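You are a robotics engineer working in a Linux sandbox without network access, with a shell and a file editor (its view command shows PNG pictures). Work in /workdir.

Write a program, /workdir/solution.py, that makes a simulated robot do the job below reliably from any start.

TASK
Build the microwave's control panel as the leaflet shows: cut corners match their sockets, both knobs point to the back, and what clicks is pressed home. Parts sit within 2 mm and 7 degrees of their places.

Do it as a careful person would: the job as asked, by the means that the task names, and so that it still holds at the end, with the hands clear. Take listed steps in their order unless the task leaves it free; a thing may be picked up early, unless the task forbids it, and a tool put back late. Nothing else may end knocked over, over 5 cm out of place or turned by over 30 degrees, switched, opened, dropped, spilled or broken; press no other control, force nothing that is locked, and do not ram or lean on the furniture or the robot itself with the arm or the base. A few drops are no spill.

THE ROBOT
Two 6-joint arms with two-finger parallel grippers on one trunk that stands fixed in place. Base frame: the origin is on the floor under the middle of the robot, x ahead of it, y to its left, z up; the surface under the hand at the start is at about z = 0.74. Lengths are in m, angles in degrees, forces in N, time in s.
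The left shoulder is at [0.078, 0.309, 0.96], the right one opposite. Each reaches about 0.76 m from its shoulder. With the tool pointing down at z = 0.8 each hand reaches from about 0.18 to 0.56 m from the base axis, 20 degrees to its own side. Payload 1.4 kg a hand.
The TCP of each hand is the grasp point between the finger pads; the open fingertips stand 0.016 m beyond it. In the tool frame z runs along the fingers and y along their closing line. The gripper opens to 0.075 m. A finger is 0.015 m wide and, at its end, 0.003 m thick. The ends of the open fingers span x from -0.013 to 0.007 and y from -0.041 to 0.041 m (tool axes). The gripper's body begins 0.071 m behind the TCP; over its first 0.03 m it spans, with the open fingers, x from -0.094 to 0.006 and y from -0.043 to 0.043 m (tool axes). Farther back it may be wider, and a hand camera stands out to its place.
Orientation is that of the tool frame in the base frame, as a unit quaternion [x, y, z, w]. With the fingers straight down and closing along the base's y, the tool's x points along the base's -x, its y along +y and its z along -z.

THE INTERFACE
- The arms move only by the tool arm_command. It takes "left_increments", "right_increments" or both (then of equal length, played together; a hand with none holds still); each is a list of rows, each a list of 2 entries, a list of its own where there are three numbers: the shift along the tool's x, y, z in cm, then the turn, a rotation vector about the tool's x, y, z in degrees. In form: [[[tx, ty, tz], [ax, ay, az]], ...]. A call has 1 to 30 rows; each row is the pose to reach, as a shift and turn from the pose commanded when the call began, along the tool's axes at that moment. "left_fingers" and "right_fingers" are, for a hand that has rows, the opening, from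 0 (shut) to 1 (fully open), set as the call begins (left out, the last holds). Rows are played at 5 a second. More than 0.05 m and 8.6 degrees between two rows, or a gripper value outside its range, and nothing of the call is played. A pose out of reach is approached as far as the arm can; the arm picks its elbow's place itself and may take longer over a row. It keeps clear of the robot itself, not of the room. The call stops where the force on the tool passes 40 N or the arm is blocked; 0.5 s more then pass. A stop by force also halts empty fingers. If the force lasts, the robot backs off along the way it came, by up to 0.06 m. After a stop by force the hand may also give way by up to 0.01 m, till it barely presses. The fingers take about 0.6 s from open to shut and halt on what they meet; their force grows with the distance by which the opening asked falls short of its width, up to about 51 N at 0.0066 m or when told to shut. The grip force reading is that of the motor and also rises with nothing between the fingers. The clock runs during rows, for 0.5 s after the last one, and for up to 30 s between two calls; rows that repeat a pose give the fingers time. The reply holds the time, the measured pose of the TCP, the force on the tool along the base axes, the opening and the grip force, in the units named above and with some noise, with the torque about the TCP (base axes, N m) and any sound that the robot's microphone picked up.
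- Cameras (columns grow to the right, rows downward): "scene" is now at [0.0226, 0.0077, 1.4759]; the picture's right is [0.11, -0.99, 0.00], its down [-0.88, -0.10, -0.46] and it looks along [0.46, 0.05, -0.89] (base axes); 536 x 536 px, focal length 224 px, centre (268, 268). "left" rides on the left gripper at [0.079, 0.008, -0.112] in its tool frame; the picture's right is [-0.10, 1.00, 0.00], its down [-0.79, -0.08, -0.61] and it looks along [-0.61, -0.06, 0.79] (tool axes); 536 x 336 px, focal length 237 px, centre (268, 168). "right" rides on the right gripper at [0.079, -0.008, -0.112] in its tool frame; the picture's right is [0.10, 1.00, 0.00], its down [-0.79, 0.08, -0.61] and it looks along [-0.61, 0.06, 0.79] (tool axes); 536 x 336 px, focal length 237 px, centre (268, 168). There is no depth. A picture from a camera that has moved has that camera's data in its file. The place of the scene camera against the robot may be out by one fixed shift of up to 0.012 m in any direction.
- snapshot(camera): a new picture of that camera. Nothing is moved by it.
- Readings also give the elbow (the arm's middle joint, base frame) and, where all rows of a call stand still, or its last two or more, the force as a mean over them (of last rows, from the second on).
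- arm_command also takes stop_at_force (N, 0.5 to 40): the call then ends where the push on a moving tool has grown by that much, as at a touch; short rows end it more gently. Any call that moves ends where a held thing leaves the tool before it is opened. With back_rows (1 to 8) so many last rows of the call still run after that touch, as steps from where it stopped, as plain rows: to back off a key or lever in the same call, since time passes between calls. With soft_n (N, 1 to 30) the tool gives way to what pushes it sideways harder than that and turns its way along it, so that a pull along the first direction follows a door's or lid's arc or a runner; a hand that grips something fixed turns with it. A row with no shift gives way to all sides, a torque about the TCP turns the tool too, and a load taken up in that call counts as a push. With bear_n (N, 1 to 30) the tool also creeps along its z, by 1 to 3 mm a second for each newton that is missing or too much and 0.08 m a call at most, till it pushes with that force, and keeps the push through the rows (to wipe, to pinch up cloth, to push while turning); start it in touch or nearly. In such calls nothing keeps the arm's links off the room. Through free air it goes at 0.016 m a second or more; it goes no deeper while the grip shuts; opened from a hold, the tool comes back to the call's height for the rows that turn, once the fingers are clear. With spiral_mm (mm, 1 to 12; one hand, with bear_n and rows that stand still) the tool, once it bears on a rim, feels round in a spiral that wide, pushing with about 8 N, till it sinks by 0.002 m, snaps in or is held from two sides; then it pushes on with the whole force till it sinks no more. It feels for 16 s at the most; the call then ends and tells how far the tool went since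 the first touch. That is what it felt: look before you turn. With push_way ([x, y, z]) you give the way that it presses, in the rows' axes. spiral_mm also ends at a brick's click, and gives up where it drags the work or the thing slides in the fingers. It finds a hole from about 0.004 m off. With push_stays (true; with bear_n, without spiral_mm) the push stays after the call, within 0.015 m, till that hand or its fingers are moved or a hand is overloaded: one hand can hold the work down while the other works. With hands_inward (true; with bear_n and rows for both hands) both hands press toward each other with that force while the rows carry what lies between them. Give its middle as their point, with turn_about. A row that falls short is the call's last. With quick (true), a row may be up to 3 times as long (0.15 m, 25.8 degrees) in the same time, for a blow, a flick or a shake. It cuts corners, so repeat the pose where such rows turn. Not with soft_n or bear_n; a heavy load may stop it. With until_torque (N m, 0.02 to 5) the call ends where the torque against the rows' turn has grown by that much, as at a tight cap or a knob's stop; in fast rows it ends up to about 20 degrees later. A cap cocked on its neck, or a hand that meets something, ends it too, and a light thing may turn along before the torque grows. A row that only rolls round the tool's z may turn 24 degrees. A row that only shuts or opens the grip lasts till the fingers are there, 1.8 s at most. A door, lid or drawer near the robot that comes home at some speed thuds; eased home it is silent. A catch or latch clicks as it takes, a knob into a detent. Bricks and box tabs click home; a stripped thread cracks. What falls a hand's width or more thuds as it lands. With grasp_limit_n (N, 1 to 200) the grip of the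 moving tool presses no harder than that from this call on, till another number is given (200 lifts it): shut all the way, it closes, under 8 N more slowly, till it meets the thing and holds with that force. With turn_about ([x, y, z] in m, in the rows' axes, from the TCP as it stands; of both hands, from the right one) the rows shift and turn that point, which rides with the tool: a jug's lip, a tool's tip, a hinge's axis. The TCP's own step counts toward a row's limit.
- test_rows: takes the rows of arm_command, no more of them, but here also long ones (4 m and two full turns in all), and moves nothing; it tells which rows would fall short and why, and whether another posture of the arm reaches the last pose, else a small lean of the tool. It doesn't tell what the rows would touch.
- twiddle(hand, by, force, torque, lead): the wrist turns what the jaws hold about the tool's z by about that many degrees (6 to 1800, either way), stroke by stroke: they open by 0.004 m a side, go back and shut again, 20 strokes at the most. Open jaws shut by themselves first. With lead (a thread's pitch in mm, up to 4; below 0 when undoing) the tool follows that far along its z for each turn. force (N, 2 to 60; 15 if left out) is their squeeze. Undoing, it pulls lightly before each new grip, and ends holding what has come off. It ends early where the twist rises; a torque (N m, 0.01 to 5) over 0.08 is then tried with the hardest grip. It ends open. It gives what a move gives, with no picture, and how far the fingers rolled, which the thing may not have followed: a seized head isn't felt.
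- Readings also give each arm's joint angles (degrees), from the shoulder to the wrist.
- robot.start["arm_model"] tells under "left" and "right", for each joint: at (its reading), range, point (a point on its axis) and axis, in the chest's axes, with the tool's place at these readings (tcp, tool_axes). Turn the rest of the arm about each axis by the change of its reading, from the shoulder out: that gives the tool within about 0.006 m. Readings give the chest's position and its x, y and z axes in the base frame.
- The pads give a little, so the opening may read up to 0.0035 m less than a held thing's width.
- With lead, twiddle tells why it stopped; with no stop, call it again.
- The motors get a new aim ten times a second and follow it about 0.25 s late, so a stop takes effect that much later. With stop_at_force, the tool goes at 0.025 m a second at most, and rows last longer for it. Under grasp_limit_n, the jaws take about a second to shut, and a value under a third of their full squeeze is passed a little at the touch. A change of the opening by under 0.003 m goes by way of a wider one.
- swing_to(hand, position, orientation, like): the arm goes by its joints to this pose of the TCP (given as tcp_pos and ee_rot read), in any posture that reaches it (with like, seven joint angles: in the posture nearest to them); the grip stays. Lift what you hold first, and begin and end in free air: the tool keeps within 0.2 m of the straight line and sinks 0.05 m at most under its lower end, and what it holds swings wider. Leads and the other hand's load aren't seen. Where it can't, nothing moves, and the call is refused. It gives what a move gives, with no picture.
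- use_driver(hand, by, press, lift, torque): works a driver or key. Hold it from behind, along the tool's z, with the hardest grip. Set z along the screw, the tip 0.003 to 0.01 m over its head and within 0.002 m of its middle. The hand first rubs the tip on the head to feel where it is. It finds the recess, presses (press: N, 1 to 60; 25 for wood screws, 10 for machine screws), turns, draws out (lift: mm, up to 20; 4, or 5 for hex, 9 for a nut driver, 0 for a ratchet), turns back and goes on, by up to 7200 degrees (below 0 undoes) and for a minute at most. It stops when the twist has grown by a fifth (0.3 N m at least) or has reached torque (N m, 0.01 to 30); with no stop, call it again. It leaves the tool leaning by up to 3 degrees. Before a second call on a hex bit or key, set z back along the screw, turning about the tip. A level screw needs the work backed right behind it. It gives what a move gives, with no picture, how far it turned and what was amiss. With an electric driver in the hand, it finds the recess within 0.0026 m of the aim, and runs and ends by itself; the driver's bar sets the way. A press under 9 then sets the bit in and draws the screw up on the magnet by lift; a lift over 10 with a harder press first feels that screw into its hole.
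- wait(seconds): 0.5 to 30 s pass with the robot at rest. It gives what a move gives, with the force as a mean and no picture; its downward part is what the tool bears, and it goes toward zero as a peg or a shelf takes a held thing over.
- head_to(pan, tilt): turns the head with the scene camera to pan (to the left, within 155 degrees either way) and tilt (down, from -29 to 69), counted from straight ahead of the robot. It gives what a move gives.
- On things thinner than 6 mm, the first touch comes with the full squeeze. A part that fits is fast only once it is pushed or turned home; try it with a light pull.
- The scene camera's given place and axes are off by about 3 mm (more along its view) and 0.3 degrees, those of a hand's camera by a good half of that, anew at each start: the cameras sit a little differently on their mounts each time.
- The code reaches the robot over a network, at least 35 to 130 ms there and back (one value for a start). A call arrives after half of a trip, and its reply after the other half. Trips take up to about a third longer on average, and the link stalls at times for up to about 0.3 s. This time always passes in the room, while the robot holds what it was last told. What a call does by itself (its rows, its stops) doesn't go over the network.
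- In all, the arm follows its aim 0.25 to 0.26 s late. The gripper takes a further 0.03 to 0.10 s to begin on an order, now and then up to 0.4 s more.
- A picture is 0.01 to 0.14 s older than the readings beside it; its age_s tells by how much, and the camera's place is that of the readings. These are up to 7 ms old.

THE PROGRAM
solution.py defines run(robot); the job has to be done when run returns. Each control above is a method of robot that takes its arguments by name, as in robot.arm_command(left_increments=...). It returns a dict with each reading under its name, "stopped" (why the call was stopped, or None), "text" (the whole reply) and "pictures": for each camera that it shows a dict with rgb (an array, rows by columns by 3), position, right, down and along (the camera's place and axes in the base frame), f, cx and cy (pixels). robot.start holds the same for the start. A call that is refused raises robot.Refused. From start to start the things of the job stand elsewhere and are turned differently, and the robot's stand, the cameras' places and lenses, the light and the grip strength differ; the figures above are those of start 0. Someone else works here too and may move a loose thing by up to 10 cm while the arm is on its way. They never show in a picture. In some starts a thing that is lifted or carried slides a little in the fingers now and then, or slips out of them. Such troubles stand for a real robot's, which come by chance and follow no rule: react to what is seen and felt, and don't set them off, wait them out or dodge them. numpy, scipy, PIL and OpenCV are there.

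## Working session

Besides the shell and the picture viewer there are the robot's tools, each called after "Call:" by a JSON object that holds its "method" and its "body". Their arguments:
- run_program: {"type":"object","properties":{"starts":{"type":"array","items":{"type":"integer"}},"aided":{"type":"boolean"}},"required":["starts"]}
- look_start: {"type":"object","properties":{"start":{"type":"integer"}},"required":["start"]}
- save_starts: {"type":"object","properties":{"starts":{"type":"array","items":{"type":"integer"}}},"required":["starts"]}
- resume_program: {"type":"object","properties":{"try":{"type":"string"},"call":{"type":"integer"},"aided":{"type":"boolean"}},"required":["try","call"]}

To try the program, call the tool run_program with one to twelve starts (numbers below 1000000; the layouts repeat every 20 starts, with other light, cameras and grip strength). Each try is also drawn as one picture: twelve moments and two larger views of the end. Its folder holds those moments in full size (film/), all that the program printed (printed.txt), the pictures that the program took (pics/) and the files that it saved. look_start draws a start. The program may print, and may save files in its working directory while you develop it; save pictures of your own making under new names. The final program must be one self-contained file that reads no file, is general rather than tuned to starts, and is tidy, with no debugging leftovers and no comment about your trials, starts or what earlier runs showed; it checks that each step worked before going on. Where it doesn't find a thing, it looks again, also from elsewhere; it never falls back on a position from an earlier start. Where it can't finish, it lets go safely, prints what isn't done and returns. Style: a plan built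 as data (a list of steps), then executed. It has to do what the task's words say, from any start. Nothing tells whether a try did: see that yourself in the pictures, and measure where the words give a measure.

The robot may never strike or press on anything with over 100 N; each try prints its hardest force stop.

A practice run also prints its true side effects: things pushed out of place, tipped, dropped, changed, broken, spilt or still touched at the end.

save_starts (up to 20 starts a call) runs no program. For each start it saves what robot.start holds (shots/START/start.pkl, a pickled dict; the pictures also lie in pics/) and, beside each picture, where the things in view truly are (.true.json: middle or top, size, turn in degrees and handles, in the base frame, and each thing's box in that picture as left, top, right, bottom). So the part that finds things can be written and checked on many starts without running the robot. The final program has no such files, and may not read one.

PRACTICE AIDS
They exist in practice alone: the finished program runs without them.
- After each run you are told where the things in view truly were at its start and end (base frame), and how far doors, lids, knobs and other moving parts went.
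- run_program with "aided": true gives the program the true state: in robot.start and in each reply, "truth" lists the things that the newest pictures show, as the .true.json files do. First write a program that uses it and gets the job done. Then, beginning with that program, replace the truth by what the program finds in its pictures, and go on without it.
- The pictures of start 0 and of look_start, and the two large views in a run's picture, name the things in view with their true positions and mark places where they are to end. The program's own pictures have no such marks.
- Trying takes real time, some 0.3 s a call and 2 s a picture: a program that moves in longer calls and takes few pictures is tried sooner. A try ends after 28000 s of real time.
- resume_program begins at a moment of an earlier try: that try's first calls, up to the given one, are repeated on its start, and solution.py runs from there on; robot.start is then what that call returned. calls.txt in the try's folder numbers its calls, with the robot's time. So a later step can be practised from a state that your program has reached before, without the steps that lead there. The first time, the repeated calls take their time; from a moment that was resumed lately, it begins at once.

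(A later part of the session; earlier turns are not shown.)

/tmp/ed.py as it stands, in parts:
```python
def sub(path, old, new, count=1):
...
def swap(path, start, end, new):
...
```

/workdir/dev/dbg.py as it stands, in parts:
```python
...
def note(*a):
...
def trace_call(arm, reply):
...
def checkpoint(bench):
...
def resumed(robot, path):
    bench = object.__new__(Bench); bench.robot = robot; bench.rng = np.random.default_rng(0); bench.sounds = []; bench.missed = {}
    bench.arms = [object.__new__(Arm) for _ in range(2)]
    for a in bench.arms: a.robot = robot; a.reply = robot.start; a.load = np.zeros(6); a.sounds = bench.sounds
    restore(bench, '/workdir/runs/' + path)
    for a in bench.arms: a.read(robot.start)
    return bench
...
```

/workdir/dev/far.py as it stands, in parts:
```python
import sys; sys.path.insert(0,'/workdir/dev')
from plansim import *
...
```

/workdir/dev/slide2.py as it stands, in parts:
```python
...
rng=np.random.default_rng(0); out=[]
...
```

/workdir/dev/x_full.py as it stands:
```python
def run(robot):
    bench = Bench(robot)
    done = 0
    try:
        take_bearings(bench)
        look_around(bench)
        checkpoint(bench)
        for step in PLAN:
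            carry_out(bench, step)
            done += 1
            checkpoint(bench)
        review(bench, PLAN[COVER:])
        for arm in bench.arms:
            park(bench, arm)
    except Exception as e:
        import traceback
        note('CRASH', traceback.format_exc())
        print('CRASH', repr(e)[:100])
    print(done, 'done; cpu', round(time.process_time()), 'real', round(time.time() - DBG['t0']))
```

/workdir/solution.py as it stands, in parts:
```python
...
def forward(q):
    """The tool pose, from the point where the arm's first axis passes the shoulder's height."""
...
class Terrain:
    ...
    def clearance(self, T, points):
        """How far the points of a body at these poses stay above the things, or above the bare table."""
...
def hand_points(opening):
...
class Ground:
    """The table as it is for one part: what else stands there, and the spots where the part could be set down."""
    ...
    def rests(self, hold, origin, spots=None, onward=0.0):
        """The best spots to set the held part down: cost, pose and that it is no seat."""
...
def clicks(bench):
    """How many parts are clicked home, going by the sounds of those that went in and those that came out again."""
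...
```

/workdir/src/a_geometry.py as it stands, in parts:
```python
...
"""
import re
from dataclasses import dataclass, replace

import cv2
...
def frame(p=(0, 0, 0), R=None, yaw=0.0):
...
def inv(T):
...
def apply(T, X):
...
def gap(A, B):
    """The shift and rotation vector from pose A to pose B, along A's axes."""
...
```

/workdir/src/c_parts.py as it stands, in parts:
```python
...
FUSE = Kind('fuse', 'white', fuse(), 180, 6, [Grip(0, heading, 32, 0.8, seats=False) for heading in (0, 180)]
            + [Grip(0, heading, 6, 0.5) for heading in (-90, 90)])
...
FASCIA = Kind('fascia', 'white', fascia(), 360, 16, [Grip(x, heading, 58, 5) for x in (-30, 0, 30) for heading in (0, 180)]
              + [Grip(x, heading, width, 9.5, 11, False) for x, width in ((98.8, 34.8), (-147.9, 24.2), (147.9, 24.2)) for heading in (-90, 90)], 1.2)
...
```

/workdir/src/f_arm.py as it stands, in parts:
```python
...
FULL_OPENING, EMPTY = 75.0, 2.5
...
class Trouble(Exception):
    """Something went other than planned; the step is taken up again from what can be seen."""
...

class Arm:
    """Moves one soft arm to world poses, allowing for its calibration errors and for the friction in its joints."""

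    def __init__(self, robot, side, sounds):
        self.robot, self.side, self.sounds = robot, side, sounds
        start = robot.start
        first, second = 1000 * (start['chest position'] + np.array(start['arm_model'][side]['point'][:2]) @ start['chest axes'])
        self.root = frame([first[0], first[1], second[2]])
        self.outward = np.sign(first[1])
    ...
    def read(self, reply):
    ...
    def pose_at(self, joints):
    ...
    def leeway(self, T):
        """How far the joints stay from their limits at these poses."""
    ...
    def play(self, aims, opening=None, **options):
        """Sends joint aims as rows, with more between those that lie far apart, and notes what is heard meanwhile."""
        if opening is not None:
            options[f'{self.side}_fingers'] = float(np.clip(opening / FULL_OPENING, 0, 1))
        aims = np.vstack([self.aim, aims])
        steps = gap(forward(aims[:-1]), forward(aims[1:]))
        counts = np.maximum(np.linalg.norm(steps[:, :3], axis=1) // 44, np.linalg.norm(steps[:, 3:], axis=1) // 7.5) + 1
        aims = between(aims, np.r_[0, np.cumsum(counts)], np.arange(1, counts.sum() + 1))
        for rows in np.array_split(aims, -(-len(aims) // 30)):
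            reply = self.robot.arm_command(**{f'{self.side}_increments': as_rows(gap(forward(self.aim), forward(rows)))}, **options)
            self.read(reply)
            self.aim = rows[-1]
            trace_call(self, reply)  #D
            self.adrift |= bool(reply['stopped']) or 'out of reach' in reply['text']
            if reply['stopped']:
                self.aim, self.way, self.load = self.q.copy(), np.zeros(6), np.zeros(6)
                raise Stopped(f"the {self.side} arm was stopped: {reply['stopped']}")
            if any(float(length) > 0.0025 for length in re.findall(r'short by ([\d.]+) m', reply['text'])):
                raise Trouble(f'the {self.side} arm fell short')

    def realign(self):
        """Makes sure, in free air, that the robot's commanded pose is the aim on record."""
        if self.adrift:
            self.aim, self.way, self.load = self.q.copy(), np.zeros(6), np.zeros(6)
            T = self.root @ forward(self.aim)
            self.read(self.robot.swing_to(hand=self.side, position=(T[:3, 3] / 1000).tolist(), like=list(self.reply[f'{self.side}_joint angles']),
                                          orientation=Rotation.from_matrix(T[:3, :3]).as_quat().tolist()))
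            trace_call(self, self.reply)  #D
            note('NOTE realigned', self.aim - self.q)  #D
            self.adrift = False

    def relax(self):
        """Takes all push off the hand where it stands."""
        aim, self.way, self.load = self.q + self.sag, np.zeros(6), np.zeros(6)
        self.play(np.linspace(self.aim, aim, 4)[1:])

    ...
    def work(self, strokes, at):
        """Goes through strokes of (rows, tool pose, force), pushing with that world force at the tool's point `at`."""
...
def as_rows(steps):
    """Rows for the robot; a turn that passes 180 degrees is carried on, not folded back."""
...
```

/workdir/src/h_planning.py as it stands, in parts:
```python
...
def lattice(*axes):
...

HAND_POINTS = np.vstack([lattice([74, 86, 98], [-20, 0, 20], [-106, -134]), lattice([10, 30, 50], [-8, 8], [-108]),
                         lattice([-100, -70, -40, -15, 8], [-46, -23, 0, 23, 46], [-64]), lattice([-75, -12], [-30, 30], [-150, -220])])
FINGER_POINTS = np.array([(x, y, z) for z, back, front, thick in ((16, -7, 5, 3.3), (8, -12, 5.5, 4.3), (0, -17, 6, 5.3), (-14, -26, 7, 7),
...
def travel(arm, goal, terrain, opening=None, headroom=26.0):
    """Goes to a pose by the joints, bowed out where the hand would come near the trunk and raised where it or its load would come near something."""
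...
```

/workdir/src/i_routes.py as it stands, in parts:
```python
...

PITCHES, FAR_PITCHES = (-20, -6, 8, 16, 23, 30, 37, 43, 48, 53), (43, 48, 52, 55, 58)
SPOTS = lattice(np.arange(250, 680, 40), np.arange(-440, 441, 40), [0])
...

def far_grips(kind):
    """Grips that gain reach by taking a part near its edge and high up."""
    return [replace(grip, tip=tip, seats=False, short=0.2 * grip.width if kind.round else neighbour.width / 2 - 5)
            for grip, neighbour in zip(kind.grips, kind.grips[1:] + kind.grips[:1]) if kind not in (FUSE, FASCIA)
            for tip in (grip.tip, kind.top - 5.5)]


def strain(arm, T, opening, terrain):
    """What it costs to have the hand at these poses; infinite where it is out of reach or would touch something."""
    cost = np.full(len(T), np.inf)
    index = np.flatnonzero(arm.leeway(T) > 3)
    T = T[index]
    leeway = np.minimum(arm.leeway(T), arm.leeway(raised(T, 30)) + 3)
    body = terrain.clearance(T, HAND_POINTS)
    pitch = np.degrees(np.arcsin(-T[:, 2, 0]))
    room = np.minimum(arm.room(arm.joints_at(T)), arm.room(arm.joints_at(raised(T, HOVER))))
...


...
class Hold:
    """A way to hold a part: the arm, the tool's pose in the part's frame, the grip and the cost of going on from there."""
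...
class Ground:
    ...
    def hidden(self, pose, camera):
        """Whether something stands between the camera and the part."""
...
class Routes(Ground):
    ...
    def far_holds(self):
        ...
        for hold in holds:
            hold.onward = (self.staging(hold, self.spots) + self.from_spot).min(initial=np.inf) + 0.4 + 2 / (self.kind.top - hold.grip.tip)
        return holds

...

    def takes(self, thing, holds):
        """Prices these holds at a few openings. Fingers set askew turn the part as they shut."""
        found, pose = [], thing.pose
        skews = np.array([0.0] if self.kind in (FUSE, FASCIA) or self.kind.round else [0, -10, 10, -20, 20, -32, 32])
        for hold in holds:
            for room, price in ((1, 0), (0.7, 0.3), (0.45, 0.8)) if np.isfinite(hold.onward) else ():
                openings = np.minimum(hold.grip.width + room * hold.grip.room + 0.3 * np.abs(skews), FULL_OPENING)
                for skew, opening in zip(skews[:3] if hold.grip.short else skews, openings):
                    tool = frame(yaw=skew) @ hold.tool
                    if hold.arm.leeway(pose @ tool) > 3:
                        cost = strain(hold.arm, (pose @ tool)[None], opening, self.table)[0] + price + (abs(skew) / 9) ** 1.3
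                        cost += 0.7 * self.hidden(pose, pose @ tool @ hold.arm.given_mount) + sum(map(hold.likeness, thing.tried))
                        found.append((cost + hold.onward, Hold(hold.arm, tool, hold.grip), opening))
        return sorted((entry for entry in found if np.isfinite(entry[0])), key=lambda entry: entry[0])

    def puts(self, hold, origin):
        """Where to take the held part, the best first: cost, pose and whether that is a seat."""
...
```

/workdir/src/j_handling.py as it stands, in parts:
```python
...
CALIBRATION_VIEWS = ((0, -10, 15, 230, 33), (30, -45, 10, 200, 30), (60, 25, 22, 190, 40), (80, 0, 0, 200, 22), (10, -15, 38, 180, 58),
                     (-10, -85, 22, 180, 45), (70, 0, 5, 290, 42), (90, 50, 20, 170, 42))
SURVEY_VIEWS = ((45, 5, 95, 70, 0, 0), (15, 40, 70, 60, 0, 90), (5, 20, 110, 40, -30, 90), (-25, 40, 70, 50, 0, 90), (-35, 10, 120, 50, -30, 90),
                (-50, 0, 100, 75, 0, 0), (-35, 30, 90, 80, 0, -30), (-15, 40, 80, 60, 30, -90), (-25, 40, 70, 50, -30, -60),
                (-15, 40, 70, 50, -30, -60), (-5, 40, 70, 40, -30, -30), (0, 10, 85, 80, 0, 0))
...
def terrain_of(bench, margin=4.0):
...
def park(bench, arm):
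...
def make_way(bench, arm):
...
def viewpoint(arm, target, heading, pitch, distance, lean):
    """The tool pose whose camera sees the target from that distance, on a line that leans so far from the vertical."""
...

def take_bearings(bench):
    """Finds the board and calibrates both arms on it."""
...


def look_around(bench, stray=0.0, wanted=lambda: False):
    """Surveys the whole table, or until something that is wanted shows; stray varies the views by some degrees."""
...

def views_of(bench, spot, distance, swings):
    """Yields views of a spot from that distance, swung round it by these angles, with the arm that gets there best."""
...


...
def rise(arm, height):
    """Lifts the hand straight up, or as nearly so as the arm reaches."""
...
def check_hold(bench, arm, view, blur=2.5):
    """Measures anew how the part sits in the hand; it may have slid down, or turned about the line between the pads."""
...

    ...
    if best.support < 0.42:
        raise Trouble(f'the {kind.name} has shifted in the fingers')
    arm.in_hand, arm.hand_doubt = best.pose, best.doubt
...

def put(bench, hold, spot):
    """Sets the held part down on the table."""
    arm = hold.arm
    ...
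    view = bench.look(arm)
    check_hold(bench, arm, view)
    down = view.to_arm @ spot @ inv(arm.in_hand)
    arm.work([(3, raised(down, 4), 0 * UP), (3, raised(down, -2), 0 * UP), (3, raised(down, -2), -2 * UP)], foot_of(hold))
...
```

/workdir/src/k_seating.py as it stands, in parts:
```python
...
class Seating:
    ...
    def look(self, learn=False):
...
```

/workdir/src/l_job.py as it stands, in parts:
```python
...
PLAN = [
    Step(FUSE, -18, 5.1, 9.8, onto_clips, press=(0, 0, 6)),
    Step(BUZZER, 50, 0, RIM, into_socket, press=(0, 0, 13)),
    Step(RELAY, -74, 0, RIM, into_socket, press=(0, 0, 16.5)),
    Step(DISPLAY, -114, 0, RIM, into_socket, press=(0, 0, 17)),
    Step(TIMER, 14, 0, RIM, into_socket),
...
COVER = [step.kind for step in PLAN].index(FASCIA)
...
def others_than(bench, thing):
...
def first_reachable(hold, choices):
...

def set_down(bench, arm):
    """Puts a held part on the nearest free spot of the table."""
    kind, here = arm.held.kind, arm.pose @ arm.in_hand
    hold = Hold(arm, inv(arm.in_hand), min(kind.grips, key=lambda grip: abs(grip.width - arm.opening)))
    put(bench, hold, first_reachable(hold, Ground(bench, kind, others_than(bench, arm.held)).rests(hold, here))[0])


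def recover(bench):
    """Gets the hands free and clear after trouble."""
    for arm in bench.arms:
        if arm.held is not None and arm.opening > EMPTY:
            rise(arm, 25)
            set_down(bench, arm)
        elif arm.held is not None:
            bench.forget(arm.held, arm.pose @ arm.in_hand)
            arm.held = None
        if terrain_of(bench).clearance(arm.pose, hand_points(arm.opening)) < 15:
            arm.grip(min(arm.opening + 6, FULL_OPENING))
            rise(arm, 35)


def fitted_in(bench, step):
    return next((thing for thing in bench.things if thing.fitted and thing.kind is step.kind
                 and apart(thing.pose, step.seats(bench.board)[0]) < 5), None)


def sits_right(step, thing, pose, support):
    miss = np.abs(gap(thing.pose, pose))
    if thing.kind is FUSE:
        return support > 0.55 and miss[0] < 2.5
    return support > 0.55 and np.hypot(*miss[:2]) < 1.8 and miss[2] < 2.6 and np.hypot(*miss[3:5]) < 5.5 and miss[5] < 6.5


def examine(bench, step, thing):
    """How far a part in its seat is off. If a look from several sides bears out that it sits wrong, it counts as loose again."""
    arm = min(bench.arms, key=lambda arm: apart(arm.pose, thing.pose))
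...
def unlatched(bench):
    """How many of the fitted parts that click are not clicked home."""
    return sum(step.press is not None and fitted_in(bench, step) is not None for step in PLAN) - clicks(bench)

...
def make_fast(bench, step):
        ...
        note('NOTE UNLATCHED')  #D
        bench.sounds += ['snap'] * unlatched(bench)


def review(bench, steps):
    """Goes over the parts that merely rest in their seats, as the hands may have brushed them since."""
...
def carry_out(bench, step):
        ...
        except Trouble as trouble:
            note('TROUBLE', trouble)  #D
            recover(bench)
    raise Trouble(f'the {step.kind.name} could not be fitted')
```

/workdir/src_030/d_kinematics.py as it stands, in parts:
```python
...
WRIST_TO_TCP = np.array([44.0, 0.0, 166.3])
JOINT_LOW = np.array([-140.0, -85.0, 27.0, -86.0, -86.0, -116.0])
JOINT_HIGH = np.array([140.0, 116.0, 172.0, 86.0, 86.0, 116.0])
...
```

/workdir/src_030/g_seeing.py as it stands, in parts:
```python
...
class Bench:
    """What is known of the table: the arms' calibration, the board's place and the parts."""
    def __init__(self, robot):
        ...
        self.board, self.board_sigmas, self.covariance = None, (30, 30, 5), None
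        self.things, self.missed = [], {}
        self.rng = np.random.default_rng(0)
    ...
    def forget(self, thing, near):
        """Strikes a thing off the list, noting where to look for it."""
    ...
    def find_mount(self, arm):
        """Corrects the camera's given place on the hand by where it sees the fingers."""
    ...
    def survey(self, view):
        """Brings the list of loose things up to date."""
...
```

```bash
cd /workdir; grep -l "SNAPSHOT TEXT" runs/02[4-9]*/log.txt runs/030*/log.txt; grep -c UNLATCHED runs/029*/log.txt runs/030*/log.txt | grep -v ':0'; cp -r src src_031; python3 - <<'E'
import sys; sys.path.insert(0,'/workdir/dev')
from ed import *
sub('h_planning.py',"""HAND_POINTS = np.vstack([lattice([74, 86, 98], [-20, 0, 20], [-106, -134]), lattice([10, 30, 50], [-8, 8], [-108]),
""","""CAMERA_POINTS = [(x, y, z) for x, z in ((74, -106), (88, -103), (102, -121), (84, -137)) for y in (-20, 0, 20)]
HAND_POINTS = np.vstack([CAMERA_POINTS, lattice([10, 30, 50], [-8, 8], [-108]),
""")
sub('d_kinematics.py',"-85.0, 27.0,","-85.0, 25.0,")
sub('i_routes.py',"(43, 48, 52, 55, 58)","(43, 48, 52, 55, 57, 59)")
swap('i_routes.py','def far_grips','def strain','''def far_grips(kind):
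    """Grips that gain reach by taking a part near its edge and high up."""
    return [replace(grip, tip=tip, seats=False, short=short)
            for grip, neighbour in zip(kind.grips, kind.grips[1:] + kind.grips[:1]) if kind not in (FUSE, FASCIA)
            for short in (grip.width * np.array([0.15, 0.27]) if kind.round else [neighbour.width / 2 - 5])
            for tip in (grip.tip, kind.top - 5.5)]


''')
sub('i_routes.py',"""+ 0.4 + 2 / (self.kind.top - hold.grip.tip)
""","""+ 0.3
            hold.onward += 2 / (self.kind.top - hold.grip.tip) + hold.grip.short / 30
""")
swap('i_routes.py','    def takes','    def puts','''    def takes(self, thing, holds):
        """Prices these holds at a few openings. Fingers set askew turn the part as they shut."""
        found, pose, kind = [], thing.pose, self.kind
        for hold in (hold for hold in holds if np.isfinite(hold.onward)):
            skews = [0, -10, 10] if hold.grip.short else [0] if kind in (FUSE, FASCIA) or kind.round else [0, -10, 10, -20, 20, -32, 32]
            for skew in skews:
                tool, askew = frame(yaw=skew) @ hold.tool, 0 if kind.round else abs(skew)
                for room, price in ((1, 0), (0.7, 0.3), (0.45, 0.8)) if hold.arm.leeway(pose @ tool) > 3 else ():
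                    opening = min(hold.grip.width + room * hold.grip.room + 0.3 * askew, FULL_OPENING)
                    cost = strain(hold.arm, (pose @ tool)[None], opening, self.table)[0] + price + (askew / 9) ** 1.3
                    cost += 0.7 * self.hidden(pose, pose @ tool @ hold.arm.given_mount) + sum(map(hold.likeness, thing.tried))
                    found.append((cost + hold.onward, Hold(hold.arm, tool, hold.grip), opening))
        return sorted((entry for entry in found if np.isfinite(entry[0])), key=lambda entry: entry[0])

''')
E
cat dev/ed.py; ./build.sh dev/x_full.py; OMP_NUM_THREADS=1 python3 dev/plansim.py 0 9 0 19 17 & OMP_NUM_THREADS=1 python3 dev/plansim.py 1 9 0 19 17; wait
```

```text
def sub(path, old, new, count=1):
    path='/workdir/src/'+path
    s=open(path).read()
    assert old in s, (path, old[:70])
    open(path,'w').write(s.replace(old,new,count))
def swap(path, start, end, new):
    path='/workdir/src/'+path
    s=open(path).read(); a=s.index(start); b=s.index(end,a+1) if end else len(s)
    open(path,'w').write(s[:a]+new+s[b:])
9 [503. -35.] ['fuse 1.0 [405 161] short 0 tip 0.8 p16', 'e knob 5.7 [ 783 -246] short 10 tip 11.5 p57'] 15
9 [503. -35.] ['fuse 1.0 [405 161] short 0 tip 0.8 p16', 'e knob 5.7 [ 783 -246] short 10 tip 11.5 p57'] 15
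0 [496. -20.] ['fuse 1.0 [502 342] short 0 tip 0.8 p16', 'keycap 3.2 [683  11] short 0 tip 12 p48', 'bezel 3.6 [ 754 -238] short 21 tip 4.8 p48'] 9
0 [496. -20.] ['fuse 1.0 [502 342] short 0 tip 0.8 p16', 'keycap 3.3 [683  11] short 0 tip 12 p48', 'bezel 3.7 [ 754 -238] short 21 tip 4.8 p48'] 9
19 [554. -57.] ['fuse 1.0 [400 226] short 0 tip 0.8 p16', 'module 5.2 [764 272] short 9 tip 11.5 p52', 'lunger 3.7 [ 744 -329] short 12 tip 12.5 p52'] 8
19 [554. -57.] ['fuse 1.0 [400 226] short 0 tip 0.8 p16', 'module 5.2 [764 272] short 9 tip 11.5 p52', 'lunger 3.8 [ 744 -329] short 12 tip 12.5 p52'] 8
17 [505. -16.] ['fuse 1.0 [522 320] short 0 tip 0.8 p16', 'switch inf [ 739 -157]'] 9
17 [505. -16.] ['fuse 1.0 [522 320] short 0 tip 0.8 p16', 'module 2.9 [211 137] short 0 tip 7.5 p-6', 'switch inf [ 739 -157]'] 9
```

```bash
cd /workdir; python3 - <<'E'
import sys; sys.path.insert(0,'/workdir/dev')
from ed import *
sub('a_geometry.py',"import re\n","import re\nfrom contextlib import suppress\n")
sub('f_arm.py',"""            reply = self.robot.arm_command(**{f'{self.side}_increments': as_rows(gap(forward(self.aim), forward(rows)))}, **options)
            self.read(reply)
""","""            try:
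                reply = self.robot.arm_command(**{f'{self.side}_increments': as_rows(gap(forward(self.aim), forward(rows)))}, **options)
            except self.robot.Refused as refusal:
                raise Trouble(f'a move of the {self.side} arm was refused: {refusal}') from None
            self.read(reply)
""")
swap('f_arm.py',"        if self.adrift:\n","    def relax",'''        if not self.adrift:
            return
        T = self.root @ forward(self.q)
        with suppress(self.robot.Refused):
            reply = self.robot.swing_to(hand=self.side, position=(T[:3, 3] / 1000).tolist(), like=list(self.reply[f'{self.side}_joint angles']),
                                        orientation=Rotation.from_matrix(T[:3, :3]).as_quat().tolist())
            self.aim, self.way, self.load, self.adrift = self.q.copy(), np.zeros(6), np.zeros(6), False
            self.read(reply)
            trace_call(self, self.reply)  #D
            note('NOTE realigned', self.aim - self.q)  #D

''')
sub('j_handling.py','''def put(bench, hold, spot):
    """Sets the held part down on the table."""''','''def put(bench, hold, spot):
    """Sets the held part down on the table, even if it no longer shows how it sits in the hand."""''')
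sub('j_handling.py','''    check_hold(bench, arm, view)
    down =''','''    with suppress(Shifted):
        check_hold(bench, arm, view)
    down =''')
sub('j_handling.py',"raise Trouble(f'the {kind.name} has shifted in the fingers')","raise Shifted(f'the {kind.name} has shifted in the fingers')")
sub('f_arm.py','''class Arm:''','''class Shifted(Trouble):
    """The held part is not seen where the fingers took it."""


class Arm:''')
swap('l_job.py','def set_down','def fitted_in','''def set_down(bench, arm):
    """Puts a held part on the nearest free spot of the table."""
    kind, here = arm.held.kind, arm.pose @ arm.in_hand
    hold = Hold(arm, inv(arm.in_hand), min(kind.grips, key=lambda grip: abs(grip.width - arm.opening)))
    put(bench, hold, first_reachable(hold, Ground(bench, kind, others_than(bench, arm.held)).rests(hold, here))[0])


def free_hand(bench, arm):
    if arm.held is not None and arm.opening > EMPTY:
        arm.relax()
        rise(arm, 25)
        set_down(bench, arm)
    elif arm.held is not None:
        bench.forget(arm.held, arm.pose @ arm.in_hand)
        arm.held = None
    if terrain_of(bench).clearance(arm.pose, hand_points(arm.opening)) < 15:
        arm.grip(min(arm.opening + 6, FULL_OPENING))
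        rise(arm, 35)
    arm.realign()


def recover(bench):
    """Gets the hands empty and clear after trouble, and tells whether they are empty."""
    for arm in bench.arms:
        for _ in range(4):
            try:
                free_hand(bench, arm)
                break
            except Trouble as trouble:
                print(f'While freeing the {arm.side} hand: {trouble}.')
                note('TROUBLE', 'in recovery:', trouble)  #D
    return all(arm.held is None for arm in bench.arms)


''')
sub('l_job.py',"""is not None for step in PLAN) - clicks(bench)""","""is not None for step in PLAN) - clicks(bench) - len(bench.silent)""")
sub('l_job.py',"""        bench.sounds += ['snap'] * unlatched(bench)
""","""        bench.silent += [step.kind] * unlatched(bench)
""")
sub('g_seeing.py',"self.things, self.missed = [], {}","self.things, self.missed, self.silent = [], {}, []")
sub('l_job.py',"""            note('TROUBLE', trouble)  #D
            recover(bench)
""","""            print(f'Taking up the {step.kind.name} again: {trouble}.')
            note('TROUBLE', trouble)  #D
            if not recover(bench):
                break
""")
open('/workdir/src/m_run.py','w').write('''def withdraw(bench):
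    """Empties the hands and takes them clear of the work."""
    recover(bench)
    for arm in bench.arms:
        with suppress(Trouble):
            park(bench, arm)


def run(robot):
    bench = Bench(robot)
    try:
        take_bearings(bench)
        look_around(bench)
        checkpoint(bench)  #D
        for step in PLAN:
            carry_out(bench, step)
            checkpoint(bench)  #D
        review(bench, PLAN[COVER:])
    except Trouble as trouble:
        print(f'Giving up: {trouble}.')
    withdraw(bench)
    undone = [f'the {step.kind.name} is not fitted' for step in PLAN if fitted_in(bench, step) is None]
    undone += [f'a click is missing after fitting the {kind.name}' for kind in bench.silent]
    print('Not done: ' + '; '.join(undone) + '.' if undone else 'The panel is built.')
''')
open('/workdir/dev/x_full.py','w').write('''

final_run = run
def print(*a, real=print):
    note('PRINT', *a)
    if not a[0].startswith(('Taking', 'While')): real(a[0][:90])
def run(robot):
    try:
        final_run(robot)
    except Exception as e:
        import traceback
        note('CRASH', traceback.format_exc())
        print('CRASH ' + repr(e)[:100])
''')
E
sed -i 's/bench.missed = {}/bench.missed = {}; bench.silent = []/' dev/dbg.py; tail -c 300 src/l_job.py | cat -A | tail -4; ./build.sh dev/x_full.py; grep -n "def set_down" -A6 solution.py | head -3
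```

```text
                break$
    raise Trouble(f'the {step.kind.name} could not be fitted')$
$
$
2049:def set_down(bench, arm):
2050-    """Puts a held part on the nearest free spot of the table."""
2051-    kind, here = arm.held.kind, arm.pose @ arm.in_hand
```

```bash
cd /workdir; grep -h " mount " runs/029*/log.txt runs/030*/log.txt | awk '{print $NF}' | sort -n | head -5; python3 - <<'E'
import sys; sys.path.insert(0,'/workdir/dev')
from ed import *
swap('j_handling.py','def take_bearings','def views_of','''def learn_arm(bench, arm, stray):
    """Looks for the board, if it isn't known yet, and then at it from many sides; stray shifts the search along x."""
    s = arm.outward
    for y, heading in ((30, -10), (-60, -25), (120, 0)):
        if bench.board is None:
            with suppress(Trouble):
                travel(arm, viewpoint(arm, np.array([520 + stray, s * y, 0]), s * heading, 15, 290, 32), terrain_of(bench))
                bench.look(arm)
    for y, heading, pitch, distance, lean in CALIBRATION_VIEWS if bench.board is not None else ():
        poses = (viewpoint(arm, apply(bench.board, [-s * y, 0, 0]), s * heading, pitch + more, distance, min(lean + more, 60))
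                 for more in range(0, 30, 5))
        pose = next((pose for pose in poses if arm.leeway(pose) > 8), None)
        if pose is not None:
            with suppress(Trouble):
                travel(arm, pose, terrain_of(bench), headroom=70)
                bench.look(arm)
    park(bench, arm)


def take_bearings(bench):
    """Finds the board and calibrates both arms on it."""
    for arm in bench.arms:
        found = bench.find_mount(arm)
        park(bench, arm)
        if not found:
            bench.find_mount(arm)
    for stray in (0, -40, 40):
        for arm in bench.arms:
            if len(arm.sightings) < 5:
                learn_arm(bench, arm, stray)
    if any(len(arm.sightings) < 5 for arm in bench.arms):
        raise Trouble('the board is not to be seen')
    bench.board_sigmas = (0.01, 0.01, 0.001)


def look_around(bench, stray=0.0, wanted=lambda: False):
    """Surveys the whole table, or until something that is wanted shows; stray varies the views by some degrees."""
    for arm in bench.arms:
        make_way(bench, arm)
        for joints in SURVEY_VIEWS:
            joints = (joints + bench.rng.uniform(-stray, stray, 6) * [1, 0, 0, 0.3, 0.5, 2]) * arm.outward ** np.array([1, 0, 0, 0, 1, 1])
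            with suppress(Trouble):
                travel(arm, arm.pose_at(joints), terrain_of(bench), FULL_OPENING, headroom=70)
                bench.survey(bench.look(arm))
            if wanted():
                return


''')
E
./build.sh dev/x_full.py; for r in runs/030*; do grep " anchor " $r/log.txt | head -18 | awk '{printf "%s%s ", substr($4,1,1), $5}'; echo; done
```

```text
0.73
0.74
0.78
0.78
0.79
l0 l1 l2 l3 l4 l5 l6 l7 l8 r0 r1 r2 r3 r4 r5 r6 l9 l10 
l0 l1 l2 l3 l4 l5 l6 l7 r0 r1 r2 r3 r4 r5 r6 r7 l8 l9 
l0 l1 l2 l3 l4 l5 l6 l7 l8 r0 r1 r2 r3 r4 r5 r6 l9 l10 
l0 l1 l2 l3 l4 l5 l6 l7 r0 r1 r2 r3 r4 r5 r6 r7 l8 l9 
l0 l1 l2 l3 l4 l5 l6 l7 l8 r0 r1 r2 r3 r4 r5 r6 r7 l9 
l0 l1 l1 l2 l3 l4 aleft l5 l6 r0 r1 r2 r3 r4 r5 r6 l7 l8 
l0 l1 l2 l3 l4 l5 l6 l7 l8 r0 r1 r2 r3 r4 r5 l9 l10 l11 
l0 l1 l2 l3 l4 l5 l6 l7 r0 r1 r2 r3 r4 r5 r6 r7 l8 l9 
l0 l1 l2 l3 l4 l5 l6 l7 r0 r1 r2 r3 r4 r5 r6 r7 l8 l9 
l0 l1 l2 l3 l4 l5 l6 l7 l8 r0 r1 r2 r3 r4 r5 r6 r7 l9 
l0 l1 l2 l3 l4 l5 l6 l7 l8 r0 r1 r2 r3 r4 r5 r6 l9 l10 
l0 l1 l2 l3 l4 l5 l6 l7 r0 r1 r2 r3 r4 r5 r6 r7 l8 l9 
```

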